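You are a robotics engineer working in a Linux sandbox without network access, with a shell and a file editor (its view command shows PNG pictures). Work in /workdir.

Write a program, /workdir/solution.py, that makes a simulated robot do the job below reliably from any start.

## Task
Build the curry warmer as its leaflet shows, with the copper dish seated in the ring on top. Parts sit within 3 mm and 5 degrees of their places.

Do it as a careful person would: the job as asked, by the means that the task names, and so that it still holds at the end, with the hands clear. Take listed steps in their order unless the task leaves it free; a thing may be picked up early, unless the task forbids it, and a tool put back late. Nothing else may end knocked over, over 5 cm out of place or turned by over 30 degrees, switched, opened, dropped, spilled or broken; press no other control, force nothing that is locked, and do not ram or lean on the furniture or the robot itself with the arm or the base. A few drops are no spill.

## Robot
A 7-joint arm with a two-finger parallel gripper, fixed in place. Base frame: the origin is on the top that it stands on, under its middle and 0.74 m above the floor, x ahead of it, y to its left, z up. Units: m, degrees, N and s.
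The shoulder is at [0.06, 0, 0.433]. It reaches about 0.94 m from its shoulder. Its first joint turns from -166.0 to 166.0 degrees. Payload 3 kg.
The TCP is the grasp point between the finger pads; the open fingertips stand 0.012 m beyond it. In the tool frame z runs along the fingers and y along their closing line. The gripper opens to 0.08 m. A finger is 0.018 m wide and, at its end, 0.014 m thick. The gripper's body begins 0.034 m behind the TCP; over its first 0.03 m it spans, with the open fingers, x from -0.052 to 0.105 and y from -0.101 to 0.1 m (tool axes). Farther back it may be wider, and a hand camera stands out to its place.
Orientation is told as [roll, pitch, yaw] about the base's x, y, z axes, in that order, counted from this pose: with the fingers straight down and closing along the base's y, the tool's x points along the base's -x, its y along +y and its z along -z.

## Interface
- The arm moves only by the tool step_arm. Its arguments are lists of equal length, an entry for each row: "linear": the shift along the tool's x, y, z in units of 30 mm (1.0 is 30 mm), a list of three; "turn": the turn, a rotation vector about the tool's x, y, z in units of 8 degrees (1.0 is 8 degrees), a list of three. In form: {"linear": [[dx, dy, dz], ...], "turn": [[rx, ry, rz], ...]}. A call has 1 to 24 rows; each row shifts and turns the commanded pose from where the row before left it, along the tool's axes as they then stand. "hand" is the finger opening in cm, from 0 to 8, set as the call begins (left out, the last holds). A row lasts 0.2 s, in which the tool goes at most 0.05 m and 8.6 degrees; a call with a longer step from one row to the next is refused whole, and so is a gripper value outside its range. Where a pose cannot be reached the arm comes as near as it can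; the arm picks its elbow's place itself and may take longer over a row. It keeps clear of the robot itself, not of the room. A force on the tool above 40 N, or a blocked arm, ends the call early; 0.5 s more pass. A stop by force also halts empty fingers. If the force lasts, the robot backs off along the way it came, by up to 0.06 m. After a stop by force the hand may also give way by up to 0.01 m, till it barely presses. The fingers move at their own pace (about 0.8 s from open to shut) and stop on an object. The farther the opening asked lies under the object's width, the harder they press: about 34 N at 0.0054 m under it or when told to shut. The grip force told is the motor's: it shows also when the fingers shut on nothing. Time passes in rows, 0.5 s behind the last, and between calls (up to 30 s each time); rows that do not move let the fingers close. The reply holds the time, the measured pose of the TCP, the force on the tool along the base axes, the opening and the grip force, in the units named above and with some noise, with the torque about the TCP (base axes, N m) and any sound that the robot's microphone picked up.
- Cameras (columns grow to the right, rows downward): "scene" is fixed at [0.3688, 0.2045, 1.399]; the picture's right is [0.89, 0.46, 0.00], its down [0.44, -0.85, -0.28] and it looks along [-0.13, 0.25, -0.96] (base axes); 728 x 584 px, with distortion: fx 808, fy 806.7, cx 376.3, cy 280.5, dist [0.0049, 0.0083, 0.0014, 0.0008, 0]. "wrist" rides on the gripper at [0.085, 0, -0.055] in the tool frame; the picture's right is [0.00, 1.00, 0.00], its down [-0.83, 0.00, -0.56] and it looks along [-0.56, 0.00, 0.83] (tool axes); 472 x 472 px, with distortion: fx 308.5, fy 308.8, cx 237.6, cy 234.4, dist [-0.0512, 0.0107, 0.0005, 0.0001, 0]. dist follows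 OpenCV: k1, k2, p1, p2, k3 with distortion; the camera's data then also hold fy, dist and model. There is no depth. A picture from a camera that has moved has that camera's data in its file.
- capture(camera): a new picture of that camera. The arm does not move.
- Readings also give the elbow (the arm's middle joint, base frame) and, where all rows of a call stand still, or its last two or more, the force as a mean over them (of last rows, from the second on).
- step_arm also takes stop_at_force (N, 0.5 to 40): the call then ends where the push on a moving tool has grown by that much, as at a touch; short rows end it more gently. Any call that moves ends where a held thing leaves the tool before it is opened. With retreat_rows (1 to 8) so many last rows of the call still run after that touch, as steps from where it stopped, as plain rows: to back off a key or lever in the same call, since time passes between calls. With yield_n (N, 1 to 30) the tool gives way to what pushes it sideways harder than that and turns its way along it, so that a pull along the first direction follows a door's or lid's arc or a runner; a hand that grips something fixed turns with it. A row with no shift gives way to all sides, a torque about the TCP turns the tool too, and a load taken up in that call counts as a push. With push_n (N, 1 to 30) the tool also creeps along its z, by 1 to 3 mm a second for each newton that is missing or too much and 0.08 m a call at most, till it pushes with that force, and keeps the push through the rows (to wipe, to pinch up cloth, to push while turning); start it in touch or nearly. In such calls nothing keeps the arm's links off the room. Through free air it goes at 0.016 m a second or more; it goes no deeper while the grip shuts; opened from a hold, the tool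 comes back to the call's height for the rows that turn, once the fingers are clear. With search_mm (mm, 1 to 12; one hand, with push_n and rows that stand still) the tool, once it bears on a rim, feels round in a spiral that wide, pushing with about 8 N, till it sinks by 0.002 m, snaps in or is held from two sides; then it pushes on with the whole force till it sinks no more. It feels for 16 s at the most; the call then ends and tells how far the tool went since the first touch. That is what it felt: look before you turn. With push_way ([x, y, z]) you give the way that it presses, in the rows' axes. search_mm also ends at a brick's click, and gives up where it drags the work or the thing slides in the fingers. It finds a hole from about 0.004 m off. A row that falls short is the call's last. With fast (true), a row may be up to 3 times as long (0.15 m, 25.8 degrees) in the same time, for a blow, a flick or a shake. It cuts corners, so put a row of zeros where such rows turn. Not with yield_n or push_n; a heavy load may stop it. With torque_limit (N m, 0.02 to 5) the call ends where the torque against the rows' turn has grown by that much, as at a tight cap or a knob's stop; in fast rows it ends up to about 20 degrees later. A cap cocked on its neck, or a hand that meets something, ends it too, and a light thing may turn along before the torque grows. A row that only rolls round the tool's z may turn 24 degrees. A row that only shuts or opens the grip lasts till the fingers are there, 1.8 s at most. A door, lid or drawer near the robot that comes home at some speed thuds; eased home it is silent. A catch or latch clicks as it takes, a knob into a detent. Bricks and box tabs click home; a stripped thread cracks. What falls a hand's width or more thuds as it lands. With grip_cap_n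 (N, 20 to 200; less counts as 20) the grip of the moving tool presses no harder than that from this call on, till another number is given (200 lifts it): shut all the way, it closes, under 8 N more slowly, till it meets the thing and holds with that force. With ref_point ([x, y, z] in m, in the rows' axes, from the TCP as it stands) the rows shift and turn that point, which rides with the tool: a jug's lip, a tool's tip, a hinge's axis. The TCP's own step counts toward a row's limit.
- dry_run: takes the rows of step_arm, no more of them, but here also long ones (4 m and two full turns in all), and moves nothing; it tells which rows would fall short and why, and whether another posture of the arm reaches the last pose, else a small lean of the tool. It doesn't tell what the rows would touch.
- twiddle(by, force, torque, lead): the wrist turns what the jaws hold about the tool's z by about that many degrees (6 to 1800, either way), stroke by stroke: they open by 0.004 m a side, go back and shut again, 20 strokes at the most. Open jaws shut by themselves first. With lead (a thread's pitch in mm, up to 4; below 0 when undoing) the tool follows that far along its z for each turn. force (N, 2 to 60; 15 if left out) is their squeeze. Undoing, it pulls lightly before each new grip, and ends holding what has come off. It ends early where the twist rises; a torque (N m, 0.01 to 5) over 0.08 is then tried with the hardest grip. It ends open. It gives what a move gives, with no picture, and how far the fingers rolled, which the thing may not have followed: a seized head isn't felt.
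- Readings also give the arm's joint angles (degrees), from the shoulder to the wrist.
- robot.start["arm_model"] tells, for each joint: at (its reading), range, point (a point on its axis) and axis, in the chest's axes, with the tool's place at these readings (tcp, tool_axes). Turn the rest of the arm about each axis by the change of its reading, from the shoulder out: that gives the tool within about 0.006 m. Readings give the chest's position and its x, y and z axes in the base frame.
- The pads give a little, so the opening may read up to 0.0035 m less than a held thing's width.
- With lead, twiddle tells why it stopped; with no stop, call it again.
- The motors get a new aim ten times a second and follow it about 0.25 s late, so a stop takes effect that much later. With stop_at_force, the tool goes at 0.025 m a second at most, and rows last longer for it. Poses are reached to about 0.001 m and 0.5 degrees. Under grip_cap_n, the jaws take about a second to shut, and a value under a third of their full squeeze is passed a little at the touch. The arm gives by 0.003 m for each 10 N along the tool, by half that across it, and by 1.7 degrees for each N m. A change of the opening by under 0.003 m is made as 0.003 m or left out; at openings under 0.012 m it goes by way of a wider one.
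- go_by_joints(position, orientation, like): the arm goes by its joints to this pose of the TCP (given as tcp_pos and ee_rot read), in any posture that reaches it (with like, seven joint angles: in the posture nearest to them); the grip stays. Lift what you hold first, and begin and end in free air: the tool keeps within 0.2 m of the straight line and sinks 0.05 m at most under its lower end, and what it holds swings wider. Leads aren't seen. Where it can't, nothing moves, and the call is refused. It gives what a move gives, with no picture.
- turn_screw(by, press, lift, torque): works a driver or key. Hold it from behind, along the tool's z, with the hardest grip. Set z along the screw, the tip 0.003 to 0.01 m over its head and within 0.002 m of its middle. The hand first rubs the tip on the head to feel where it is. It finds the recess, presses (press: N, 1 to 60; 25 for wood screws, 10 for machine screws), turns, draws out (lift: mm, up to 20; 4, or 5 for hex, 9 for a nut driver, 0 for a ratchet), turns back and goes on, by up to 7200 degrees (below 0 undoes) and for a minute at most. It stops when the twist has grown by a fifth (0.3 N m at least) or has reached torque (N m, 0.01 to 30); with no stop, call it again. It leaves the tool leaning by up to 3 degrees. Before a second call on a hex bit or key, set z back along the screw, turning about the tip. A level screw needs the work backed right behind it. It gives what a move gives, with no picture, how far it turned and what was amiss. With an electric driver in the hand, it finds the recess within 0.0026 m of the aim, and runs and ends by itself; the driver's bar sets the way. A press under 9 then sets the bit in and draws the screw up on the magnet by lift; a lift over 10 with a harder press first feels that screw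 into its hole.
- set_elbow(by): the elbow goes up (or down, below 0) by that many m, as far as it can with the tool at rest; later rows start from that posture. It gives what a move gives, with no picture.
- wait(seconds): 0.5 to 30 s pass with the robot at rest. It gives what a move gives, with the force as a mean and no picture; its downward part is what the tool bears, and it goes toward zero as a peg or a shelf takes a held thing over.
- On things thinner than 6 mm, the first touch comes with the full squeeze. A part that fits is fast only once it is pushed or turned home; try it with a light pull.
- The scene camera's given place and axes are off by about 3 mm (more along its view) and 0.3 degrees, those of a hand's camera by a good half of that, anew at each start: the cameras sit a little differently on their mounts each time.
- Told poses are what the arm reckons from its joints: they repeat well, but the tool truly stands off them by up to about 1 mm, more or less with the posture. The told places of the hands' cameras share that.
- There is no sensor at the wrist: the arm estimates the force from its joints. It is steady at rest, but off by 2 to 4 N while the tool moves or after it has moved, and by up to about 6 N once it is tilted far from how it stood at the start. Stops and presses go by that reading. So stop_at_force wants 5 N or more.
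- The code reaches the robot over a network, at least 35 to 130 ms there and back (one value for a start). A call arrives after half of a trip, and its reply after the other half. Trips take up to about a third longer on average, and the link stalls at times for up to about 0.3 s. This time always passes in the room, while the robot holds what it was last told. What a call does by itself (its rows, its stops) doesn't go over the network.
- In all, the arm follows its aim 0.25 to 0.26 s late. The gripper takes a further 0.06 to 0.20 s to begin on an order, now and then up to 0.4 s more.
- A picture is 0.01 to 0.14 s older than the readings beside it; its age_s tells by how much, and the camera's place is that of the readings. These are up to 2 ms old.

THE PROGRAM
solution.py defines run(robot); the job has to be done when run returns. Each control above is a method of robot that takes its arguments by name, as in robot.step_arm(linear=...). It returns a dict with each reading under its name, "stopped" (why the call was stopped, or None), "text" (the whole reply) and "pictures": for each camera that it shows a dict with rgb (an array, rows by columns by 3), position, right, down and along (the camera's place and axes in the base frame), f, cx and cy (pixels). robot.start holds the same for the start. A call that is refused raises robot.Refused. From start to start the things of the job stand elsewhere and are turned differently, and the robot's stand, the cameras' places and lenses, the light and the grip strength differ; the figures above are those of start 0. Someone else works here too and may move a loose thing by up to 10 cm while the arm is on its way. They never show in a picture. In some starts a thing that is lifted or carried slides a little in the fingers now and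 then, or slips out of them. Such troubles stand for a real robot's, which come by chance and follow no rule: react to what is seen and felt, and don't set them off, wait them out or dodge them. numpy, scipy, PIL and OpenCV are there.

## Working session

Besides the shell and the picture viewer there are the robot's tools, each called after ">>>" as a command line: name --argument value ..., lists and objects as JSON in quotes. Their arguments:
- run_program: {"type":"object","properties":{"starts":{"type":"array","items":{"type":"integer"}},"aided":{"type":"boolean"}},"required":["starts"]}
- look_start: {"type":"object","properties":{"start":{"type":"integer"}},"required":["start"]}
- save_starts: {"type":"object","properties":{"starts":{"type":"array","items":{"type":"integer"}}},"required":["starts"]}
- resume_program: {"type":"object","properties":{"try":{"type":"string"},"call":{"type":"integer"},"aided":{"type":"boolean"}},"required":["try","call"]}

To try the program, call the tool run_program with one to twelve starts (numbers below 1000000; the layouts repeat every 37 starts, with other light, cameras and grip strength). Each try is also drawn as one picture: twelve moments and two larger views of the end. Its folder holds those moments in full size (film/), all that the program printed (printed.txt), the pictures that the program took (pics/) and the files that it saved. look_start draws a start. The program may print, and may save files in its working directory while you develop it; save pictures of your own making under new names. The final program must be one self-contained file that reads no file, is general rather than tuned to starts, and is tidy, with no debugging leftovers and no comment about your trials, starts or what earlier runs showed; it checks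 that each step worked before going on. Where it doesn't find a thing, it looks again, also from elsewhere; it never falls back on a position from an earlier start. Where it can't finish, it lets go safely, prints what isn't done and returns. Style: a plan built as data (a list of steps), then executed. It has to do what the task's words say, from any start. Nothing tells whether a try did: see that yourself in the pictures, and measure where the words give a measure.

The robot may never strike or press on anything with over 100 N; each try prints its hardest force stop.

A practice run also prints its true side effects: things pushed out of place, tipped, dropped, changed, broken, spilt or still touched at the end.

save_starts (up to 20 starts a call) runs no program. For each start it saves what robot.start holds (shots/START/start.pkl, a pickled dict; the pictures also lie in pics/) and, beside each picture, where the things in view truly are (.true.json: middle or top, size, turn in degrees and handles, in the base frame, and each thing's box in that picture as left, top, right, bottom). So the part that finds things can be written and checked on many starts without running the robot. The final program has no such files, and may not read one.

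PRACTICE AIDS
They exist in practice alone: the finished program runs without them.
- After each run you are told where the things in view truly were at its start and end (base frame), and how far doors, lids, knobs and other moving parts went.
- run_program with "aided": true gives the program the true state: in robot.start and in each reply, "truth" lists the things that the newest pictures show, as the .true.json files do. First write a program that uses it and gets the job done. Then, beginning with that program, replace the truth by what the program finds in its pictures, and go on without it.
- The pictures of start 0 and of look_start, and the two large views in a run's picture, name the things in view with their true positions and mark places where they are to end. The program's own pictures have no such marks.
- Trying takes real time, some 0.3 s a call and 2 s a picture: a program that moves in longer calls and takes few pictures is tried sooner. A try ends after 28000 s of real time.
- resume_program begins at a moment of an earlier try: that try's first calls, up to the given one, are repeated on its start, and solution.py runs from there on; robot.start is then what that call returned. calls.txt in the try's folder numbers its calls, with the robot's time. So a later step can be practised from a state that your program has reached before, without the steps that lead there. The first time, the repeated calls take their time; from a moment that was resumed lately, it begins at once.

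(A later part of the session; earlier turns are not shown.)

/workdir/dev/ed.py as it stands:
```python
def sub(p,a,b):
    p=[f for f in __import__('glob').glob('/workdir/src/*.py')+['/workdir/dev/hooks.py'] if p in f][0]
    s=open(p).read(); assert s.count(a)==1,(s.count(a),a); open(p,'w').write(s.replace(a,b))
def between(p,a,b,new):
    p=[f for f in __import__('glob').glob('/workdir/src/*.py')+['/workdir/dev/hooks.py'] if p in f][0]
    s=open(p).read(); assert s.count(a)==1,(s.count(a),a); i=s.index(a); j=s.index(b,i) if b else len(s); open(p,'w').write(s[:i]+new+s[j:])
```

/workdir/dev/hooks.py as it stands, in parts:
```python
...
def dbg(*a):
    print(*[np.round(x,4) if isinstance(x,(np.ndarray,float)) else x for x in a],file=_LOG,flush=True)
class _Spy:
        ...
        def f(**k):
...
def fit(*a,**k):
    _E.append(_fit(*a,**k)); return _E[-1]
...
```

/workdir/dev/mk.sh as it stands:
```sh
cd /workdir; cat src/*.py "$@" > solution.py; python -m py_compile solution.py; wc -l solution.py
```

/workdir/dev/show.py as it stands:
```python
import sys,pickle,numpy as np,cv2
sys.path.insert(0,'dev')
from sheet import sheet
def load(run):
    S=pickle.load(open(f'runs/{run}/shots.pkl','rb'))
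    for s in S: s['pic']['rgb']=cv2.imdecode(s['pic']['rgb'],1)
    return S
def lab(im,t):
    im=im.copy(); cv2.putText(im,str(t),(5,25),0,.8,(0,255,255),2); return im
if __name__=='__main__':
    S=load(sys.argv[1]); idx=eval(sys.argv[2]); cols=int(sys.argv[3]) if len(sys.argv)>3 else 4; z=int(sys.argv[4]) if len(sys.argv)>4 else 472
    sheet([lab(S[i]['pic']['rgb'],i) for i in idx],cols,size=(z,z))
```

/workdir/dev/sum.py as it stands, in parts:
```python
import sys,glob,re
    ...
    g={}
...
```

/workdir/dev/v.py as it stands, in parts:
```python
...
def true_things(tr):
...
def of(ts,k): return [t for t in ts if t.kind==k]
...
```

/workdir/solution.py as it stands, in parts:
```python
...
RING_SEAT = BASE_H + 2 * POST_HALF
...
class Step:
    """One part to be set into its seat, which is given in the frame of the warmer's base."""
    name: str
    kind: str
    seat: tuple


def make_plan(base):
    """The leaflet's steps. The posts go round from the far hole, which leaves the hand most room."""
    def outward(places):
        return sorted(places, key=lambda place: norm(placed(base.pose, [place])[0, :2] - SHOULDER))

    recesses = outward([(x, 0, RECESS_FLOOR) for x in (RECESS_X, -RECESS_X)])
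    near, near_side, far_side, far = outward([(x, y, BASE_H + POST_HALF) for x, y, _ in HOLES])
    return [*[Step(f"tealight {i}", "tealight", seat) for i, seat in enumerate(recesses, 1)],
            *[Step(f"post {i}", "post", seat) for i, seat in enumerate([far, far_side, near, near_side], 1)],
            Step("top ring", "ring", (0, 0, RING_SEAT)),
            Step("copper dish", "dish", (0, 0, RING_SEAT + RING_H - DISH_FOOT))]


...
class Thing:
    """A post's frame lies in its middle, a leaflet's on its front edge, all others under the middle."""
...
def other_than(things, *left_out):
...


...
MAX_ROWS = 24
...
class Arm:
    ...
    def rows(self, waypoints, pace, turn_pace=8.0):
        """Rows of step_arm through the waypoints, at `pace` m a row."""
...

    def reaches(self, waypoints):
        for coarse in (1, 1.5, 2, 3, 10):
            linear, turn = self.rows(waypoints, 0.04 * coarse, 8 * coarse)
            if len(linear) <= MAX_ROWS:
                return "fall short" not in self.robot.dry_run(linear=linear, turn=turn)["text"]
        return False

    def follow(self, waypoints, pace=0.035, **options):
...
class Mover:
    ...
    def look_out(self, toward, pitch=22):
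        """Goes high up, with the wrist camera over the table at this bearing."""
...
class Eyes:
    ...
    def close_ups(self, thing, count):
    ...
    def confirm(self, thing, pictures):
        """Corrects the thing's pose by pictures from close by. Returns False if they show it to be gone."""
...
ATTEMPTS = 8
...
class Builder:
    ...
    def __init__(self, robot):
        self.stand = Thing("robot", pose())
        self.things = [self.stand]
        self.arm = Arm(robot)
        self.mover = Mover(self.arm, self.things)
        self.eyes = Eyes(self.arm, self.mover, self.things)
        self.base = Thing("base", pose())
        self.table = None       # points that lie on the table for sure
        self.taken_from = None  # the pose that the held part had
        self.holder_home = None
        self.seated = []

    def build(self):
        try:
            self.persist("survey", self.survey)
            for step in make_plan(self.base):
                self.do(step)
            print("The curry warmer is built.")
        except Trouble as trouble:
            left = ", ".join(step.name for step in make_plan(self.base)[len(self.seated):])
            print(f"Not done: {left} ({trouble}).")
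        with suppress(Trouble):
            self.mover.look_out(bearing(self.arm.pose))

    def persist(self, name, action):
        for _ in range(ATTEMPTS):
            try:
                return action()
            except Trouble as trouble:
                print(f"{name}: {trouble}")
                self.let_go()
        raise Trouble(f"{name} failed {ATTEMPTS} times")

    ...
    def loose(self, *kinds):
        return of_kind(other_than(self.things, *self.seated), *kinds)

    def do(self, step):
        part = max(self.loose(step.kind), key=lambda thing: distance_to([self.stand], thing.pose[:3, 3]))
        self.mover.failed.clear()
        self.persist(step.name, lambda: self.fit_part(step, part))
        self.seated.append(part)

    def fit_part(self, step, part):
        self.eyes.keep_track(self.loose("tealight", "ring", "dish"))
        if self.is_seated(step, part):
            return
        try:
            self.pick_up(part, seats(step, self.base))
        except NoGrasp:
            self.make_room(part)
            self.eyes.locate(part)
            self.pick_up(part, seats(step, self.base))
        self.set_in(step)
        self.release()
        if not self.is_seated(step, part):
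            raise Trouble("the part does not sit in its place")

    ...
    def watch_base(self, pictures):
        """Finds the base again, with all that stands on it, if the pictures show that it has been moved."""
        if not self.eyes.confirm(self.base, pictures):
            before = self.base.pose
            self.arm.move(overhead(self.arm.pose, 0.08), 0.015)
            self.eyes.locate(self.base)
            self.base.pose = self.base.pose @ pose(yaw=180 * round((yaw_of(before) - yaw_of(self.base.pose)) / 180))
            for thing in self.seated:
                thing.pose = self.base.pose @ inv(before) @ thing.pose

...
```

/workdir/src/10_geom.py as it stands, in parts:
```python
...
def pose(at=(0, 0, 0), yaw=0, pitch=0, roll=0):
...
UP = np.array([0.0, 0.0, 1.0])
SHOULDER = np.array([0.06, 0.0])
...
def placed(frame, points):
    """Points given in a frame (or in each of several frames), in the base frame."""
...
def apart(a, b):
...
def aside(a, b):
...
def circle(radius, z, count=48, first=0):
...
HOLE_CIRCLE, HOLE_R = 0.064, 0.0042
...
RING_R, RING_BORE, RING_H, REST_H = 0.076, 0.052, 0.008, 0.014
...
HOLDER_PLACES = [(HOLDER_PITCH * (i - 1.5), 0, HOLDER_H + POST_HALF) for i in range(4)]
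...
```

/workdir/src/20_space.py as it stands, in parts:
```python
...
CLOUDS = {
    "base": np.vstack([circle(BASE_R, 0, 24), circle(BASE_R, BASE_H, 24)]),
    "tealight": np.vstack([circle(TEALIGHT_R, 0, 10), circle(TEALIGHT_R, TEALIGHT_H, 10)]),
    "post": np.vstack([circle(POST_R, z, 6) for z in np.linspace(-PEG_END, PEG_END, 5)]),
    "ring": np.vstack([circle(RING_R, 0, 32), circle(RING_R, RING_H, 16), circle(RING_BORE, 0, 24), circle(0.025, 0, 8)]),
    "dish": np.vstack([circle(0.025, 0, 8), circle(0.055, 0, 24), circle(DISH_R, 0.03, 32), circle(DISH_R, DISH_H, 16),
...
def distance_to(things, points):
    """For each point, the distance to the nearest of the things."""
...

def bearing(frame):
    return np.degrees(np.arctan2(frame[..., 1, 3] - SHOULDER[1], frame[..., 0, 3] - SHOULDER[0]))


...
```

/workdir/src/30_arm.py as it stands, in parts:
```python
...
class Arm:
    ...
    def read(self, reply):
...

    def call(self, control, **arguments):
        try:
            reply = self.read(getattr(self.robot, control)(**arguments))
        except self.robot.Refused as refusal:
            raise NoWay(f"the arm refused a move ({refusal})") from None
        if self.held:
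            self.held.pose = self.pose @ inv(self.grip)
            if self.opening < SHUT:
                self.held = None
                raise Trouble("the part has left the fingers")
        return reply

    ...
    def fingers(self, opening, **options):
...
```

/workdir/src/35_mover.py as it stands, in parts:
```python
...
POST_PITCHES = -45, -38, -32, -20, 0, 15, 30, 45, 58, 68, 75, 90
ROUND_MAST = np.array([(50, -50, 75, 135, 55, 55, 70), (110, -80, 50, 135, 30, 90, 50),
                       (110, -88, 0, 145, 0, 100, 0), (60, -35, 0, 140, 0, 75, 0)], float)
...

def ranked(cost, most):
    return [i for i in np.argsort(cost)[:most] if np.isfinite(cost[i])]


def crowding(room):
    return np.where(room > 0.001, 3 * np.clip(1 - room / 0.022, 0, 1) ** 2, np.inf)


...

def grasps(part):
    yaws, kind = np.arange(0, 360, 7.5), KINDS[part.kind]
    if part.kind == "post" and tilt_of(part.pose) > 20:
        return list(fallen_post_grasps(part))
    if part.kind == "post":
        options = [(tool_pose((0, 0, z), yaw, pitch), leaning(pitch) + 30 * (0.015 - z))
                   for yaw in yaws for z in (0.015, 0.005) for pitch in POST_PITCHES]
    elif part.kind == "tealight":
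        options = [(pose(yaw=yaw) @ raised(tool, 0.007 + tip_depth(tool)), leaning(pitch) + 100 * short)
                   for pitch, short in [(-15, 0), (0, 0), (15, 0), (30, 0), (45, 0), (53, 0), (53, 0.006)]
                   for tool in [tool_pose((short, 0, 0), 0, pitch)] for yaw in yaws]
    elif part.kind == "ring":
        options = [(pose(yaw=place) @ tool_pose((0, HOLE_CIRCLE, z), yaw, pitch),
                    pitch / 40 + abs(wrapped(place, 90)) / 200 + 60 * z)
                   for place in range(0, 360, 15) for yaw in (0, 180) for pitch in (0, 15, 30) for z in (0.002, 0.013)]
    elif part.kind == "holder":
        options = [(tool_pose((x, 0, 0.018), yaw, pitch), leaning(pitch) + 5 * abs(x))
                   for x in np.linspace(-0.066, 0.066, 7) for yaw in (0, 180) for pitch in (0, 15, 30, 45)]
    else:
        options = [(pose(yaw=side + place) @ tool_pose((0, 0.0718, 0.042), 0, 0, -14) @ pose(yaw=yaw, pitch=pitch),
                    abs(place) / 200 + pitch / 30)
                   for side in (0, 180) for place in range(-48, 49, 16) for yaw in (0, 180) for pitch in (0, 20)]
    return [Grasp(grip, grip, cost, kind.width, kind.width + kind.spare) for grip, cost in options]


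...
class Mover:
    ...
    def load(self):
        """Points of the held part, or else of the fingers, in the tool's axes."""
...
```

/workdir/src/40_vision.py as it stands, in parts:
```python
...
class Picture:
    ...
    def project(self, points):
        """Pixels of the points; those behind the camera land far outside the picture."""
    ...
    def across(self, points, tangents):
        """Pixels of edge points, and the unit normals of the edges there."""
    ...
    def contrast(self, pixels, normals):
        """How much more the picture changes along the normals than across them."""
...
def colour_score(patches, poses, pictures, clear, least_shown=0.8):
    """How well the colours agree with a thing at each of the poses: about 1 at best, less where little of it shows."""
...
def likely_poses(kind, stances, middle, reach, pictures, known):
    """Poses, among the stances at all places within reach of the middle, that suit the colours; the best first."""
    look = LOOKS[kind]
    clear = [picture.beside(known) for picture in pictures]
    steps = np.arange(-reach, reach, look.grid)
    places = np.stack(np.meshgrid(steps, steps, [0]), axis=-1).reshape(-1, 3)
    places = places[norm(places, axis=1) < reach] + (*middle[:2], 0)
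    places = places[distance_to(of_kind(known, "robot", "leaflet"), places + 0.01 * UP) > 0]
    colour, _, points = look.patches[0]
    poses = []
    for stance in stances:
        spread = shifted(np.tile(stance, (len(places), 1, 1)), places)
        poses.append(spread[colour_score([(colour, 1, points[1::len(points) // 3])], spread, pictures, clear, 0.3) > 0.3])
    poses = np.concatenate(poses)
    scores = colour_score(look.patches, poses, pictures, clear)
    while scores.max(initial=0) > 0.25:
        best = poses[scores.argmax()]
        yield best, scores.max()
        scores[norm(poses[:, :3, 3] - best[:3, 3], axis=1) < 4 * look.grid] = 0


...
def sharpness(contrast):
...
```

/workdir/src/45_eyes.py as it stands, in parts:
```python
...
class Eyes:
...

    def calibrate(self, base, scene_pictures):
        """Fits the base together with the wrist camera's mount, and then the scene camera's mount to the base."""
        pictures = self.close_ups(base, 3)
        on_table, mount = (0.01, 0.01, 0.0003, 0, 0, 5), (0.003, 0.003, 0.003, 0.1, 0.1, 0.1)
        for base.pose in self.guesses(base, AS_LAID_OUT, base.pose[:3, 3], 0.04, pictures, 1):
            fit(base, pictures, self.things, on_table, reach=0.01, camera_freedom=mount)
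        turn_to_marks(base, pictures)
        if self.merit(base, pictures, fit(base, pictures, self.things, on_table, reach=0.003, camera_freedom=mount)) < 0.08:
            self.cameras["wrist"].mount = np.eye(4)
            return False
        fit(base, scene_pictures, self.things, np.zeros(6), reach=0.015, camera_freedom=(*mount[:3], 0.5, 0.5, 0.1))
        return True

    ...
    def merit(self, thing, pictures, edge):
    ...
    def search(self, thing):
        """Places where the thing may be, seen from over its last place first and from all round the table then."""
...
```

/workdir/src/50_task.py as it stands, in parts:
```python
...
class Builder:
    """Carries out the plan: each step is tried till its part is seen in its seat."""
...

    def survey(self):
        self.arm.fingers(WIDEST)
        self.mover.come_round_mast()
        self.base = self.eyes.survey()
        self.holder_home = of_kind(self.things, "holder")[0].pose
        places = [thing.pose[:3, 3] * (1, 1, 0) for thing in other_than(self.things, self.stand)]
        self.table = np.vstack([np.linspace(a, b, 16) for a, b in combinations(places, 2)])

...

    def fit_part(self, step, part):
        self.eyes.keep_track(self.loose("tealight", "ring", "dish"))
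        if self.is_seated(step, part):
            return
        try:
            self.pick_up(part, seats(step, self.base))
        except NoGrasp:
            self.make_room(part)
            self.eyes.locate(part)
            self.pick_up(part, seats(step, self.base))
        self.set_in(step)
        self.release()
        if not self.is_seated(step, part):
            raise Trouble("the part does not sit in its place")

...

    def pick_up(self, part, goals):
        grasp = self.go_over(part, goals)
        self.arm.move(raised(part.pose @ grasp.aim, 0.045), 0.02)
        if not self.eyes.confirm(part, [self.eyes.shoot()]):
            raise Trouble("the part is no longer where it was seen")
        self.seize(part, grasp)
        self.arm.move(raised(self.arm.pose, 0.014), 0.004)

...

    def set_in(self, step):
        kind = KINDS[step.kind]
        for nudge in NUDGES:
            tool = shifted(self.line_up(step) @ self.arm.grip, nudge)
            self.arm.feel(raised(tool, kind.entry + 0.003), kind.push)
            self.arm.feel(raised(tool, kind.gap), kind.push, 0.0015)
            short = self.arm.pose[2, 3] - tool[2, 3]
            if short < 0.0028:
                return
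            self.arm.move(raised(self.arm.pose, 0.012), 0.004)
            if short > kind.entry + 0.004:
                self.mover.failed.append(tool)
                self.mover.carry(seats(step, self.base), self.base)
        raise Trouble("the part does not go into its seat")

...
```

>>> run_program --starts '[7,1012,1013,1014,1015,1016,1017,1018,1019,1020,1021,1022]' --aided true

```text
start 7: the program ran to its end; ended at 598 s after 457 calls; force stops 0; side effects: none; picture: runs/023_start7/film.png
truly, at the start (base frame, m): warmer base middle [0.305, 0.431, 0.009], turned 114.0 degrees; brass post middle [0.055, 0.266, 0.047], turned 24.0 degrees; brass post middle [0.096, 0.284, 0.047], turned 24.0 degrees; brass post middle [0.136, 0.302, 0.047], turned 24.0 degrees; brass post middle [0.176, 0.319, 0.047], turned 24.0 degrees; red tealight middle [-0.098, 0.288, 0.008], turned 134.0 degrees; red tealight middle [0.209, 0.552, 0.008], turned 114.0 degrees; top ring middle [-0.005, 0.469, 0.018], turned 68.0 degrees; copper curry dish middle [0.242, 0.703, 0.032], turned 131.0 degrees; ring rest middle [-0.005, 0.469, 0.007], turned 68.0 degrees; post holder middle [0.116, 0.293, 0.009], turned 24.0 degrees; curry warmer leaflet middle [-0.135, 0.758, 0.133], turned 45.0 degrees
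truly, at the end (base frame, m): warmer base middle [0.305, 0.431, 0.009], turned 114.0 degrees; brass post middle [0.282, 0.371, 0.047], turned 22.0 degrees; top ring middle [0.304, 0.432, 0.08], turned 25.0 degrees; copper curry dish middle [0.305, 0.431, 0.11], turned 115.0 degrees; post holder middle [0.115, 0.293, 0.009], turned 24.0 degrees
copper dish: the part is no longer where it was seen
The curry warmer is built.

start 1012: the program ran to its end; ended at 554 s after 411 calls; force stops 0; side effects: none; picture: runs/023_start1012/film.png
truly, at the start (base frame, m): warmer base middle [0.336, 0.458, 0.009], turned -3.0 degrees; brass post middle [0.085, 0.249, 0.047], turned 35.0 degrees; brass post middle [0.121, 0.275, 0.047], turned 35.0 degrees; brass post middle [0.156, 0.3, 0.047], turned 35.0 degrees; brass post middle [0.192, 0.326, 0.047], turned 35.0 degrees; red tealight middle [0.111, 0.562, 0.008], turned -79.0 degrees; red tealight middle [0.159, 0.509, 0.008], turned -55.0 degrees; top ring middle [-0.014, 0.447, 0.018], turned 54.0 degrees; copper curry dish middle [0.246, 0.711, 0.032], turned 52.0 degrees; post holder middle [0.138, 0.287, 0.009], turned 35.0 degrees
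truly, at the end (base frame, m): warmer base middle [0.336, 0.458, 0.009], turned -3.0 degrees; brass post middle [0.289, 0.415, 0.047], turned 7.0 degrees; top ring middle [0.336, 0.458, 0.08], turned -2.0 degrees; copper curry dish middle [0.336, 0.459, 0.11], turned -2.0 degrees; post holder middle [0.138, 0.288, 0.009], turned 36.0 degrees
The curry warmer is built.

start 1013: the program ran to its end; ended at 582 s after 446 calls; force stops 0; side effects: none; picture: runs/023_start1013/film.png
truly, at the start (base frame, m): warmer base middle [0.549, -0.135, 0.009], turned -51.0 degrees; brass post middle [0.271, 0.013, 0.047], turned -66.0 degrees; brass post middle [0.288, -0.027, 0.047], turned -66.0 degrees; brass post middle [0.306, -0.067, 0.047], turned -66.0 degrees; brass post middle [0.324, -0.108, 0.047], turned -66.0 degrees; red tealight middle [0.419, -0.279, 0.008], turned -92.0 degrees; red tealight middle [0.692, -0.065, 0.008], turned -91.0 degrees; top ring middle [0.393, 0.096, 0.018], turned -41.0 degrees; copper curry dish middle [0.684, -0.309, 0.032], turned -121.0 degrees; post holder middle [0.297, -0.047, 0.009], turned -66.0 degrees; ring rest middle [0.393, 0.096, 0.007], turned -41.0 degrees
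truly, at the end (base frame, m): warmer base middle [0.549, -0.135, 0.009], turned -51.0 degrees; brass post middle [0.485, -0.128, 0.047], turned -59.0 degrees; brass post middle [0.542, -0.199, 0.047], turned -39.0 degrees; top ring middle [0.549, -0.135, 0.08], turned -51.0 degrees; copper curry dish middle [0.549, -0.134, 0.11], turned -51.0 degrees; post holder middle [0.298, -0.044, 0.009], turned -65.0 degrees
copper dish: the part is no longer where it was seen
The curry warmer is built.

start 1014: the program ran to its end; ended at 519 s after 404 calls; force stops 0; side effects: none; picture: runs/023_start1014/film.png
truly, at the start (base frame, m): warmer base middle [0.463, -0.278, 0.009], turned 48.0 degrees; brass post middle [0.292, -0.089, 0.047], turned -41.0 degrees; brass post middle [0.326, -0.118, 0.047], turned -41.0 degrees; brass post middle [0.359, -0.146, 0.047], turned -41.0 degrees; brass post middle [0.392, -0.175, 0.047], turned -41.0 degrees; red tealight middle [0.56, -0.051, 0.008], turned -131.0 degrees; red tealight middle [0.682, -0.098, 0.008], turned 151.0 degrees; top ring middle [0.383, 0.028, 0.018], turned -29.0 degrees; copper curry dish middle [0.691, -0.362, 0.032], turned 11.0 degrees; ring rest middle [0.383, 0.028, 0.007], turned -29.0 degrees; post holder middle [0.342, -0.132, 0.009], turned -41.0 degrees; curry warmer leaflet middle [0.779, 0.095, 0.133], turned -45.0 degrees; mill drawer middle [0.176, 0.121, 0.018], turned -45.0 degrees
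truly, at the end (base frame, m): warmer base middle [0.463, -0.278, 0.009], turned 48.0 degrees; brass post middle [0.399, -0.281, 0.047], turned -60.0 degrees; top ring middle [0.462, -0.278, 0.08], turned -42.0 degrees; copper curry dish middle [0.462, -0.279, 0.11], turned 46.0 degrees; post holder middle [0.342, -0.132, 0.009], turned -41.0 degrees
The curry warmer is built.

start 1015: the program ran to its end; ended at 606 s after 419 calls; force stops 0; side effects: none; picture: runs/023_start1015/film.png
truly, at the start (base frame, m): warmer base middle [0.119, -0.477, 0.009], turned -32.0 degrees; brass post middle [0.222, -0.138, 0.047], turned -112.0 degrees; brass post middle [0.206, -0.179, 0.047], turned -112.0 degrees; brass post middle [0.189, -0.22, 0.047], turned -112.0 degrees; brass post middle [0.173, -0.261, 0.047], turned -112.0 degrees; red tealight middle [0.464, -0.376, 0.008], turned 137.0 degrees; red tealight middle [0.336, -0.126, 0.008], turned 27.0 degrees; top ring middle [0.425, -0.25, 0.018], turned -90.0 degrees; copper curry dish middle [0.376, -0.603, 0.032], turned 115.0 degrees
truly, at the end (base frame, m): warmer base middle [0.119, -0.477, 0.009], turned -32.0 degrees; brass post middle [0.105, -0.415, 0.047], turned -85.0 degrees; top ring middle [0.119, -0.477, 0.08], turned -122.0 degrees; copper curry dish middle [0.12, -0.476, 0.11], turned 148.0 degrees
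The curry warmer is built.

start 1016: the program ran to its end; ended at 555 s after 405 calls; force stops 0; side effects: none; picture: runs/023_start1016/film.png
truly, at the start (base frame, m): warmer base middle [0.314, -0.498, 0.009], turned 175.0 degrees; brass post middle [0.232, -0.199, 0.047], turned -86.0 degrees; brass post middle [0.235, -0.243, 0.047], turned -86.0 degrees; brass post middle [0.238, -0.287, 0.047], turned -86.0 degrees; brass post middle [0.241, -0.331, 0.047], turned -86.0 degrees; red tealight middle [0.176, -0.531, 0.008], turned 68.0 degrees; red tealight middle [0.451, -0.493, 0.008], turned 119.0 degrees; top ring middle [0.396, -0.313, 0.018], turned -95.0 degrees; copper curry dish middle [0.337, -0.735, 0.032], turned -59.0 degrees; post holder middle [0.237, -0.265, 0.009], turned -86.0 degrees
truly, at the end (base frame, m): warmer base middle [0.314, -0.498, 0.009], turned 175.0 degrees; brass post middle [0.272, -0.45, 0.047], turned -100.0 degrees; brass post middle [0.265, -0.54, 0.047], turned -139.0 degrees; top ring middle [0.314, -0.498, 0.08], turned -94.0 degrees; copper curry dish middle [0.313, -0.5, 0.11], turned -5.0 degrees; post holder middle [0.236, -0.265, 0.009], turned -86.0 degrees
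The curry warmer is built.

start 1017: the program ran to its end; ended at 567 s after 433 calls; force stops 0; side effects: none; picture: runs/023_start1017/film.png
truly, at the start (base frame, m): warmer base middle [0.483, -0.241, 0.009], turned 133.0 degrees; brass post middle [0.323, 0.0, 0.047], turned -14.0 degrees; brass post middle [0.366, -0.01, 0.047], turned -14.0 degrees; brass post middle [0.409, -0.02, 0.047], turned -14.0 degrees; brass post middle [0.452, -0.031, 0.047], turned -14.0 degrees; red tealight middle [0.319, -0.169, 0.008], turned -121.0 degrees; red tealight middle [0.565, -0.086, 0.008], turned -147.0 degrees; top ring middle [0.513, 0.089, 0.018], turned -45.0 degrees; copper curry dish middle [0.669, -0.388, 0.032], turned -170.0 degrees; post holder middle [0.387, -0.015, 0.009], turned -14.0 degrees; ring rest middle [0.513, 0.089, 0.007], turned -45.0 degrees; curry warmer leaflet middle [0.769, 0.103, 0.133], turned -45.0 degrees
truly, at the end (base frame, m): warmer base middle [0.483, -0.241, 0.009], turned 133.0 degrees; brass post middle [0.419, -0.24, 0.047], turned -31.0 degrees; top ring middle [0.483, -0.241, 0.08], turned -47.0 degrees; copper curry dish middle [0.483, -0.241, 0.11], turned 133.0 degrees
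tealight 2: the part is no longer where it was seen
The curry warmer is built.

start 1018: the program ran to its end; ended at 596 s after 446 calls; force stops 0; side effects: none; picture: runs/023_start1018/film.png
truly, at the start (base frame, m): warmer base middle [0.483, 0.232, 0.009], turned -7.0 degrees; brass post middle [0.164, 0.174, 0.047], turned 32.0 degrees; brass post middle [0.201, 0.197, 0.047], turned 32.0 degrees; brass post middle [0.238, 0.221, 0.047], turned 32.0 degrees; brass post middle [0.275, 0.244, 0.047], turned 32.0 degrees; red tealight middle [0.535, 0.072, 0.008], turned -2.0 degrees; red tealight middle [0.391, 0.366, 0.008], turned 176.0 degrees; top ring middle [0.217, 0.405, 0.018], turned -1.0 degrees; copper curry dish middle [0.67, 0.261, 0.032], turned -91.0 degrees; curry warmer leaflet middle [0.537, 0.576, 0.133], turned 1.0 degrees; post holder middle [0.22, 0.209, 0.009], turned 32.0 degrees; ring rest middle [0.217, 0.405, 0.007], turned -1.0 degrees
truly, at the end (base frame, m): warmer base middle [0.483, 0.232, 0.009], turned -7.0 degrees; brass post middle [0.433, 0.192, 0.047], turned 39.0 degrees; brass post middle [0.523, 0.182, 0.047], turned 4.0 degrees; top ring middle [0.483, 0.232, 0.08], turned -6.0 degrees; copper curry dish middle [0.483, 0.232, 0.11], turned -6.0 degrees; post holder middle [0.251, 0.209, 0.009], turned 33.0 degrees
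The curry warmer is built.

start 1019: the program ran to its end; ended at 576 s after 438 calls; force stops 0; side effects: none; picture: runs/023_start1019/film.png
truly, at the start (base frame, m): warmer base middle [0.149, 0.62, 0.009], turned 34.0 degrees; brass post middle [0.118, 0.263, 0.047], turned 56.0 degrees; brass post middle [0.143, 0.3, 0.047], turned 56.0 degrees; brass post middle [0.167, 0.336, 0.047], turned 56.0 degrees; brass post middle [0.192, 0.373, 0.047], turned 56.0 degrees; red tealight middle [-0.093, 0.422, 0.008], turned -125.0 degrees; red tealight middle [0.066, 0.342, 0.008], turned 176.0 degrees; top ring middle [-0.013, 0.506, 0.018], turned 45.0 degrees; copper curry dish middle [0.379, 0.75, 0.032], turned 6.0 degrees; ring rest middle [-0.013, 0.506, 0.007], turned 45.0 degrees; curry warmer leaflet middle [-0.033, 0.773, 0.133], turned 45.0 degrees; post holder middle [0.155, 0.318, 0.009], turned 56.0 degrees; bridge bar middle [-0.166, 0.244, 0.018], turned 45.0 degrees; red crank middle [-0.203, 0.285, 0.025], turned 45.0 degrees; mill parts rest middle [-0.205, 0.283, 0.007], turned 45.0 degrees; mill drawer middle [-0.051, 0.176, 0.018], turned 45.0 degrees
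truly, at the end (base frame, m): warmer base middle [0.149, 0.62, 0.009], turned 34.0 degrees; brass post middle [0.212, 0.608, 0.047], turned -18.0 degrees; brass post middle [0.137, 0.557, 0.047], turned 94.0 degrees; top ring middle [0.149, 0.621, 0.08], turned 34.0 degrees; copper curry dish middle [0.149, 0.621, 0.11], turned 34.0 degrees; post holder middle [0.151, 0.32, 0.009], turned 56.0 degrees
tealight 2: the part has left the fingers
The curry warmer is built.

start 1020: the program ran to its end; ended at 580 s after 444 calls; force stops 0; side effects: none; picture: runs/023_start1020/film.png
truly, at the start (base frame, m): warmer base middle [0.377, -0.069, 0.009], turned -134.0 degrees; brass post middle [0.454, 0.249, 0.047], turned -123.0 degrees; brass post middle [0.43, 0.212, 0.047], turned -123.0 degrees; brass post middle [0.406, 0.175, 0.047], turned -123.0 degrees; brass post middle [0.382, 0.138, 0.047], turned -123.0 degrees; red tealight middle [0.484, 0.142, 0.008], turned -62.0 degrees; red tealight middle [0.312, 0.084, 0.008], turned 147.0 degrees; top ring middle [0.587, -0.006, 0.018], turned -140.0 degrees; copper curry dish middle [0.226, -0.248, 0.032], turned 43.0 degrees; curry warmer leaflet middle [0.605, -0.271, 0.133], turned -136.0 degrees; ring rest middle [0.587, -0.006, 0.007], turned -140.0 degrees
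truly, at the end (base frame, m): warmer base middle [0.377, -0.069, 0.009], turned -134.0 degrees; brass post middle [0.377, -0.005, 0.047], turned -132.0 degrees; top ring middle [0.378, -0.069, 0.08], turned 136.0 degrees; copper curry dish middle [0.377, -0.069, 0.11], turned 46.0 degrees; curry warmer leaflet middle [0.605, -0.271, 0.133], turned -136.0 degrees
tealight 2: the part has left the fingers
The curry warmer is built.

start 1021: the program ran to its end; ended at 541 s after 409 calls; force stops 0; side effects: none; picture: runs/023_start1021/film.png
truly, at the start (base frame, m): warmer base middle [0.108, -0.578, 0.009], turned 175.0 degrees; brass post middle [0.226, -0.23, 0.047], turned -94.0 degrees; brass post middle [0.223, -0.274, 0.047], turned -94.0 degrees; brass post middle [0.22, -0.318, 0.047], turned -94.0 degrees; brass post middle [0.217, -0.362, 0.047], turned -94.0 degrees; red tealight middle [0.243, -0.57, 0.008], turned -59.0 degrees; red tealight middle [0.091, -0.286, 0.008], turned 27.0 degrees; top ring middle [0.355, -0.368, 0.018], turned -97.0 degrees; copper curry dish middle [0.336, -0.759, 0.032], turned -79.0 degrees; ring rest middle [0.355, -0.368, 0.007], turned -97.0 degrees; post holder middle [0.221, -0.296, 0.009], turned -94.0 degrees; red crank middle [0.345, -0.059, 0.025], turned -90.0 degrees; mill parts rest middle [0.345, -0.055, 0.007], turned -90.0 degrees; bridge bar middle [0.29, -0.055, 0.018], turned -90.0 degrees; nylon washer middle [0.405, -0.025, 0.016], turned -90.0 degrees; curry warmer leaflet middle [0.57, -0.563, 0.133], turned -91.0 degrees
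truly, at the end (base frame, m): warmer base middle [0.108, -0.578, 0.009], turned 175.0 degrees; brass post middle [0.157, -0.537, 0.047], turned -87.0 degrees; brass post middle [0.067, -0.53, 0.047], turned -129.0 degrees; top ring middle [0.108, -0.578, 0.08], turned -94.0 degrees; copper curry dish middle [0.108, -0.578, 0.11], turned -4.0 degrees; post holder middle [0.22, -0.296, 0.009], turned -94.0 degrees
The curry warmer is built.

start 1022: the program ran to its end; ended at 637 s after 442 calls; force stops 0; side effects: none; picture: runs/023_start1022/film.png
truly, at the start (base frame, m): warmer base middle [0.103, -0.379, 0.009], turned -170.0 degrees; brass post middle [0.183, -0.118, 0.047], turned -99.0 degrees; brass post middle [0.176, -0.162, 0.047], turned -99.0 degrees; brass post middle [0.169, -0.205, 0.047], turned -99.0 degrees; brass post middle [0.162, -0.248, 0.047], turned -99.0 degrees; red tealight middle [0.351, -0.297, 0.008], turned -117.0 degrees; red tealight middle [0.415, -0.38, 0.008], turned -131.0 degrees; top ring middle [0.324, -0.119, 0.018], turned -89.0 degrees; copper curry dish middle [0.344, -0.55, 0.032], turned -43.0 degrees; ring rest middle [0.324, -0.119, 0.007], turned -89.0 degrees; curry warmer leaflet middle [0.621, -0.331, 0.133], turned -90.0 degrees; red crank middle [0.395, 0.091, 0.025], turned -90.0 degrees; mill parts rest middle [0.395, 0.095, 0.007], turned -90.0 degrees; bridge bar middle [0.34, 0.095, 0.018], turned -90.0 degrees; nylon washer middle [0.455, 0.125, 0.016], turned -90.0 degrees; post holder middle [0.172, -0.183, 0.009], turned -99.0 degrees
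truly, at the end (base frame, m): warmer base middle [0.103, -0.379, 0.009], turned -170.0 degrees; top ring middle [0.103, -0.379, 0.08], turned -170.0 degrees; copper curry dish middle [0.103, -0.379, 0.11], turned 10.0 degrees; post holder middle [0.174, -0.182, 0.009], turned -98.0 degrees
tealight 2: the part is no longer where it was seen
The curry warmer is built.
```

```bash
cd /workdir && python dev/sum.py 023 | cut -c1-150 && python - <<'E'
import glob,re
n=0
for d in sorted(glob.glob('runs/01[2-5]_*')+glob.glob('runs/02[23]_*')):
    try: L=open(d+'/log.txt').read().splitlines()
    except: continue
    n+=1
    for i,l in enumerate(L):
        if l.startswith('TROUBLE') and 'left the fingers' in l:
            prev=[x for x in L[:i] if 'step_arm' in x or 'go_by' in x]; g=[x for x in prev if "'hand': 0}" in x][-1]
            pos=lambda x:re.search(r'\[[-\d., ]+\]',x)[0]
            t=lambda x:float(re.findall(r'\] ([\d.]+) ',x+' ')[-1])
            r=next((x for x in L[i:] if x.startswith('RECOGNISE True')),'')
            print(d[5:],'from',pos(g),'lost',pos(prev[-1]),'dt %.1f'%(t(prev[-1])-t(g)),r[15:].split('ERR')[0])
print(n)
E
```

```text
start1012 t1.0 t0.4 p0.5 p0.6 p0.6 p1.3 r0.0/1 d1.0/1 | grip .88 .74 .72 .74 | lineups 22222222 | notrec 0 notconf 0 short 0 ref 1
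start1013 t1.0 t1.0 p0.7 p0.5 p0.5 p0.7 r0.0 d1.0 | grip .87 .72 .70 .76 | lineups 222222202 | notrec 1 notconf 1 short 0 ref 0
start1014 t0.1 t1.1 p1.0 p0.4 p0.4 p0.7 r1.4 d1.4/2 | grip .88 .74 .74 .75 | lineups 22222222 | notrec 0 notconf 0 short 0 ref 0
start1015 t1.1 t1.3 p0.7 p0.5 p0.5 p0.7 r0.0 d1.4 | grip .88 .74 .75 .72 | lineups 22222222 | notrec 0 notconf 0 short 0 ref 0
start1016 t0.4 t0.7 p0.1 p0.9 p1.3 p1.0 r0.0/1 d2.2 | grip .88 .72 .76 .79 | lineups 22222222 | notrec 0 notconf 0 short 0 ref 0
start1017 t0.5 t0.5 p0.2 p1.1 p1.2 p0.2 r0.0 d0.0 | grip .89 .75 .77 .76 | lineups 202222223 | notrec 0 notconf 1 short 0 ref 0
start1018 t0.4 t0.8 p0.7 p0.7 p0.7 p0.7 r0.0/1 d0.0/1 | grip .85 .72 .76 .78 | lineups 22222223 | notrec 0 notconf 0 short 0 ref 0
start1019 t1.2 t1.1 p0.3 p0.8 p0.3 p0.3 r1.0 d1.0 | grip .88 .71 .78 .73 | lineups 202222222 | notrec 0 notconf 0 short 0 ref 1
start1020 t0.9 t0.5 p0.1 p0.9 p1.0 p1.1 r1.0 d0.0 | grip .89 .70 .71 .69 | lineups 202222222 | notrec 0 notconf 0 short 0 ref 0
start1021 t1.0 t0.7 p0.1 p1.3 p1.0 p0.1 r0.0/1 d0.0/1 | grip .88 .75 .76 .80 | lineups 22222223 | notrec 0 notconf 0 short 0 ref 0
start1022 t0.5 t1.7 p1.5 p0.8 p0.6 p0.5 r0.0 d0.0 | grip .89 .72 .78 .78 | lineups 202222222 | notrec 0 notconf 1 short 0 ref 0
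start7 t0.7 t0.3 p1.6 p1.0 p0.3 p0.3 r1.4/1 d0.0/1 | grip .88 .70 .75 .70 | lineups 222222205 | notrec 1 notconf 1 short 0 ref 2
013_start19 from [0.737, 0.2409, 0.0421] lost [0.7273, 0.2445, 0.1323] dt 5.7 dish at [ 0.6664  0.2605 -0.001 ] yaw -87.6 tilt 0.0 
013_start19 from [0.7282, 0.2254, 0.0415] lost [0.708, 0.2348, 0.1532] dt 6.1 dish at [ 0.7273  0.2391 -0.0004] yaw 79.3 tilt 0.0 
013_start36 from [0.4619, -0.0497, 0.0415] lost [0.4312, 0.058, 0.1505] dt 7.1 dish at [0.439  0.0275 0.0001] yaw 87.3 tilt 0.0 
013_start9 from [-0.006, 0.4248, 0.0149] lost [0.0079, 0.4377, 0.0691] dt 5.4 ring at [-0.058   0.4634  0.0129] yaw -36.4 tilt 0.0 
014_start57 from [0.1161, 0.2614, 0.0606] lost [0.1455, 0.4751, 0.0948] dt 8.4 post at [0.1238 0.4815 0.0076] yaw 113.0 tilt 91.8 
015_start67 from [0.4158, -0.2247, 0.0194] lost [0.4418, -0.2113, 0.0609] dt 5.6 tealight at [ 0.4278 -0.2203 -0.0009] yaw -0.0 tilt 0.0 
023_start1019 from [0.0662, 0.3431, 0.0185] lost [0.0795, 0.4038, 0.0613] dt 5.9 tealight at [ 0.0743  0.3858 -0.0004] yaw 0.0 tilt 0.0 
023_start1020 from [0.3101, 0.0847, 0.0202] lost [0.3947, -0.0488, 0.0732] dt 7.4 tealight at [ 0.3885 -0.031   0.0168] yaw -0.0 tilt 0.0 
64
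```

```bash
cd /workdir && cat > /tmp/g.py <<'E'
exec(open('dev/v.py').read())
import glob
res={}
for d in sorted(glob.glob('runs/02[23]_*')+glob.glob('runs/01[45]_*')):
    S=load(d[5:]); ts=[]
    for x in S[:11]:
        for t in true_things(x['truth']):
            if all(u.kind!=t.kind or apart(u.pose,t.pose)>.01 for u in ts): ts.append(t)
    if not of(ts,'base'): continue
    b=of(ts,'base')[0]
    for k,obs in dict(tealight=('holder','ring','dish'),post=('ring','dish'),ring=('dish','holder'),dish=('holder','rest')).items():
        for t in of(ts,k):
            s=np.linspace(0,1,40); r=np.interp(s,(0,1),[norm(f[:2,3]-SHOULDER) for f in (t.pose,b.pose)]); a=np.radians(np.interp(s,(0,1),[bearing(t.pose),bearing(b.pose)]))
            P=np.c_[SHOULDER[0]+r*np.cos(a),r*np.sin(a),0*r+.005]; L=np.r_[0,np.cumsum(norm(np.diff(P,axis=0),axis=1))]; P=P[L<.25]
            for o in obs:
                for u in of(ts,o):
                    dist=norm(P[:,:2]-u.pose[:2,3],axis=1)-.077 if o in('ring','dish') else distance_to([u],P)
                    res.setdefault((k,o),[]).append(np.mean(dist<dict(tealight=.019,post=.03,ring=.076,dish=.06)[k]))
for k,v in res.items(): print(k,len(v),'mean share %.3f'%np.mean(v),'any %.2f'%np.mean(np.array(v)>0))
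E
python /tmp/g.py
```

```text
('tealight', 'holder') 96 mean share 0.003 any 0.01
('tealight', 'ring') 96 mean share 0.056 any 0.09
('tealight', 'dish') 96 mean share 0.000 any 0.00
('post', 'ring') 192 mean share 0.002 any 0.01
('post', 'dish') 192 mean share 0.000 any 0.00
('ring', 'dish') 48 mean share 0.000 any 0.00
('ring', 'holder') 48 mean share 0.117 any 0.25
('dish', 'holder') 48 mean share 0.000 any 0.00
('dish', 'rest') 48 mean share 0.000 any 0.00
```

```bash
cd /workdir && python - <<'E'
exec(open('dev/ed.py').read())
sub('10_','''    kind: str
    seat: tuple
''','''    kind: str
    seat: tuple
    review: bool = False  # whether the parts before it are looked over first, as it shuts them in
''')
sub('10_','Step("top ring", "ring", (0, 0, RING_SEAT)),','Step("top ring", "ring", (0, 0, RING_SEAT), review=True),')
between('50_','        self.table = None ','    def persist','''        self.table = None        # points that lie on the table for sure
        self.taken_from = None   # the pose that the held part had
        self.holder_home = None  # the pose in which the posts' holder was found
        self.seated = {}         # the part of each step that is done

    def build(self):
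        try:
            self.persist("survey", self.survey)
            self.plan = make_plan(self.base)
            for step in self.plan:
                self.do(step)
            print("The curry warmer is built.")
        except Trouble as trouble:
            left = ", ".join(step.name for step in self.plan if step not in self.seated)
            print(f"Not done: {left} ({trouble}).")
        with suppress(Trouble):
            self.mover.look_out(bearing(self.arm.pose))

''')
sub('50_','''        self.base = Thing("base", pose())
''','''        self.base = Thing("base", pose())
        self.plan = make_plan(self.base)
''')
sub('50_','''    def persist(self, name, action):
        for _ in range(ATTEMPTS):
            try:
                return action()''','''    def persist(self, name, action, *arguments):
        """Runs the action, and after each trouble begins it anew with an empty hand."""
        for _ in range(ATTEMPTS):
            try:
                return action(*arguments)''')
sub('50_','other_than(self.things, *self.seated)','other_than(self.things, *self.seated.values())')
sub('50_','for thing in self.seated:','for thing in self.seated.values():')
between('50_','    def do(self, step):','    def fit_part','''    def do(self, step):
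        if step.review:
            self.persist("review", self.review)
        part = max(self.loose(step.kind), key=lambda thing: distance_to([self.stand], thing.pose[:3, 3]))
        self.seat(step, part)

    def seat(self, step, part):
        self.mover.failed.clear()
        self.persist(step.name, self.fit_part, step, part)
        self.seated[step] = part

    def review(self):
        pass

''')
between('50_','    def do(self, step):','    def fit_part','''    def do(self, step):
        """Seats the step's part; of several alike, the one farthest from the robot's stand."""
        if step.review:
            for earlier in self.persist("review", self.doubtful_steps):
                self.seat(earlier, self.seated.pop(earlier))
        self.seat(step, max(self.loose(step.kind), key=lambda thing: distance_to([self.stand], thing.pose[:3, 3])))

    def doubtful_steps(self):
        """The steps that were done, but whose parts do not show in their seats now."""
        pictures = self.eyes.close_ups(self.base, 2)
        return [step for step, part in self.seated.items() if not self.eyes.confirm(part, pictures)]

    def seat(self, step, part):
        self.mover.failed.clear()
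        self.persist(step.name, self.fit_part, step, part)
        self.seated[step] = part

''')
sub('30_','''    def reaches(self, waypoints):
        for coarse in (1, 1.5, 2, 3, 10):
            linear, turn = self.rows(waypoints, 0.04 * coarse, 8 * coarse)
            if len(linear) <= MAX_ROWS:
                return "fall short"''','''    def reaches(self, waypoints):
        """Whether a dry run, in rows as short as one call allows, gets through the waypoints."""
        for coarse in (1, 1.5, 2, 3, 10):
            linear, turn = self.rows(waypoints, 0.04 * coarse, 8 * coarse)
            if len(linear) <= MAX_ROWS:
                with suppress(self.robot.Refused):
                    return "fall short"''')
E
sh dev/mk.sh; awk 'length>120{print FILENAME":"FNR": "$0}' src/*.py; python -m pyflakes solution.py 2>&1 | head; python - <<'E'
import ast,re
s=open('/workdir/solution.py').read(); t=ast.parse(s); names=set()
for n in ast.walk(t):
    if isinstance(n,(ast.FunctionDef,ast.ClassDef)): names.add(n.name)
    if isinstance(n,ast.Name) and isinstance(n.ctx,ast.Store): names.add(n.id)
    if isinstance(n,ast.Attribute) and isinstance(n.ctx,ast.Store): names.add(n.attr)
    if isinstance(n,ast.alias): names.add(n.asname or n.name)
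    if isinstance(n,ast.arg): names.add(n.arg)
print([n for n in names if len(re.findall(r'\b'+n+r'\b',s))<2])
for f in ast.walk(t):
    if isinstance(f,ast.FunctionDef):
        ld={n.id for n in ast.walk(f) if isinstance(n,ast.Name) and isinstance(n.ctx,ast.Load)}
        st={n.id for n in ast.walk(f) if isinstance(n,ast.Name) and isinstance(n.ctx,ast.Store)}|{a.arg for a in f.args.args}
        if st-ld-{'_','self'}: print(f.name,st-ld-{'_','self'})
E
```

```text
1533 solution.py
src/20_space.py:57:     "ring": np.vstack([circle(RING_R, 0, 32), circle(RING_R, RING_H, 16), circle(RING_BORE, 0, 24), circle(0.025, 0, 8)]),
src/35_mover.py:198:         tools = np.array([tool_pose(point, yaw, pitch) for yaw in range(0, 360, 20) for pitch in (-20, 0, 15, 34, 55, 70)])
src/40_vision.py:138:                   [(RING_R - cut, up, 72), (RING_BORE + cut, up, 60), *[(HOLE_R + cut, hole + up, 12) for hole in HOLES]]],
src/40_vision.py:187:         poses.append(spread[colour_score([(colour, 1, points[1::len(points) // 3])], spread, pictures, clear, 0.3) > 0.3])
src/40_vision.py:243:         found.append(np.max([sharpness(picture.contrast(pixels + off * normals, normals)) for off in (-1, 0, 1)], axis=0))
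src/40_vision.py:288:                 slopes = np.sum((picture.project(points + 1e-5 * np.eye(3)[:, None]) - pixels) * normals, axis=-1).T / 1e-5
src/45_eyes.py:21:         pose((0, 0, height), yaw, tilt) for height, tilt in [(POST_R, 90), (0.017, 70), (0.026, 90), (0.028, 50), (0.034, 70)]
src/45_eyes.py:123:         if self.merit(base, pictures, fit(base, pictures, self.things, on_table, reach=0.003, camera_freedom=mount)) < 0.08:
src/50_task.py:144:         offsets = {post: min(post.pose[:3, 3] - placed(holder.pose, HOLDER_PLACES), key=norm) for post in self.loose("post")}
src/50_task.py:157:             room = distance_to(other_than(self.things, holder, *posts), placed(self.holder_home, CLOUDS["holder"]) + shift)
python3.13: No module named pyflakes
[]
```

```bash
cd /workdir && python - <<'E'
exec(open('dev/ed.py').read())
sub('20_','''circle(RING_R, RING_H, 16), circle(RING_BORE, 0, 24), circle(0.025, 0, 8)]),''','''circle(RING_R, RING_H, 16),
                       circle(RING_BORE, 0, 24), circle(0.025, 0, 8)]),''')
sub('35_','for pitch in (-20, 0, 15, 34, 55, 70)])','for pitch in VIEW_PITCHES])')
sub('35_','ROUND_MAST = np','VIEW_PITCHES = -20, 0, 15, 34, 55, 70\nROUND_MAST = np')
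sub('40_','''(RING_BORE + cut, up, 60), *[(HOLE_R''','''(RING_BORE + cut, up, 60),
                   *[(HOLE_R''')
sub('40_','''    colour, _, points = look.patches[0]
    poses = []
''','''    colour, _, points = look.patches[0]
    glance, poses = [(colour, 1, points[1::len(points) // 3])], []
''')
sub('40_','colour_score([(colour, 1, points[1::len(points) // 3])], spread,','colour_score(glance, spread,')
sub('40_','''        found.append(np.max([sharpness(picture.contrast(pixels + off * normals, normals)) for off in (-1, 0, 1)], axis=0))
''','''        contrasts = [picture.contrast(pixels + off * normals, normals) for off in (-1, 0, 1)]
        found.append(sharpness(np.max(contrasts, axis=0)))
''')
sub('40_','''                slopes = np.sum((picture.project(points + 1e-5 * np.eye(3)[:, None]) - pixels) * normals, axis=-1).T / 1e-5
''','''                nudged = picture.project(points + 1e-5 * np.eye(3)[:, None])
                slopes = np.sum((nudged - pixels) * normals, axis=-1).T / 1e-5
''')
sub('45_','''        pose((0, 0, height), yaw, tilt) for height, tilt in''','''        pose((0, 0, height), yaw, tilt)
        for height, tilt in''')
sub('45_','''        if self.merit(base, pictures, fit(base, pictures, self.things, on_table, reach=0.003, camera_freedom=mount)) < 0.08:
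''','''        edge = fit(base, pictures, self.things, on_table, reach=0.003, camera_freedom=mount)
        if self.merit(base, pictures, edge) < 0.08:
''')
sub('50_','''        offsets = {post: min(post.pose[:3, 3] - placed(holder.pose, HOLDER_PLACES), key=norm) for post in self.loose("post")}
''','''        places = placed(holder.pose, HOLDER_PLACES)
        offsets = {post: min(post.pose[:3, 3] - places, key=norm) for post in self.loose("post")}
''')
sub('50_','''            room = distance_to(other_than(self.things, holder, *posts), placed(self.holder_home, CLOUDS["holder"]) + shift)
            return distance_to([self.stand], part.pose[:3, 3] + 0.03 * UP + shift) + 5 * min(room.min() - 0.005, 0)
''','''            points = placed(self.holder_home, CLOUDS["holder"]) + shift
            room = distance_to(other_than(self.things, holder, *posts), points).min()
            return distance_to([self.stand], part.pose[:3, 3] + 0.03 * UP + shift) + 5 * min(room - 0.005, 0)
''')
sub('50_','self.seat(earlier,','self.install(earlier,'); sub('50_','self.seat(step, max','self.install(step, max'); sub('50_','def seat(self','def install(self')
def doc(f,head,text,ind=8): sub(f,head+'\n',head+'\n'+' '*ind+'"""'+text+'"""\n')
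doc('50_','    def fit_part(self, step, part):','One attempt at a step: find the part, take it, set it in, let go, and look whether it sits.')
doc('50_','    def pick_up(self, part, goals):','Takes the part in a grasp that suits one of the goals, after a last look from just above it.')
doc('50_','    def set_in(self, step):','Lowers the held part into its seat by feel; where it catches, lifts it and tries a little aside.')
doc('50_','    def survey(self):','Finds where all things stand, and from that where the table is.')
doc('35_','def ranked(cost, most):','Indices of the lowest finite costs, the best first.',4)
doc('35_','def crowding(room):','Cost of having so little room.',4)
doc('35_','def grasps(part):','All ways to take a part: the ring by its band, the dish by its wall, all others across.',4)
doc('20_','def bearing(frame):','The direction in which a frame lies, seen from the shoulder.',4)
doc('30_','    def call(self, control, **arguments):','Runs one of the robot\'s controls, and checks that a held part is still between the fingers.')
doc('45_','    def calibrate(self, base, scene_pictures):\n        """Fits the base together with the wrist camera\'s mount, and then the scene camera\'s mount to the base."""','') if 0 else 0
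E
sh dev/mk.sh; awk 'length>120{print FILENAME":"FNR": "$0}' src/*.py
cat > dev/all_doubt.py <<'E'
_ds=Builder.doubtful_steps
def _all(s):
    dbg('DOUBT',[x.name for x in _ds(s)]); return list(s.seated)
Builder.doubtful_steps=_all
E
sh dev/mk.sh dev/hooks.py dev/all_doubt.py
```

```text
1551 solution.py
1634 solution.py
```

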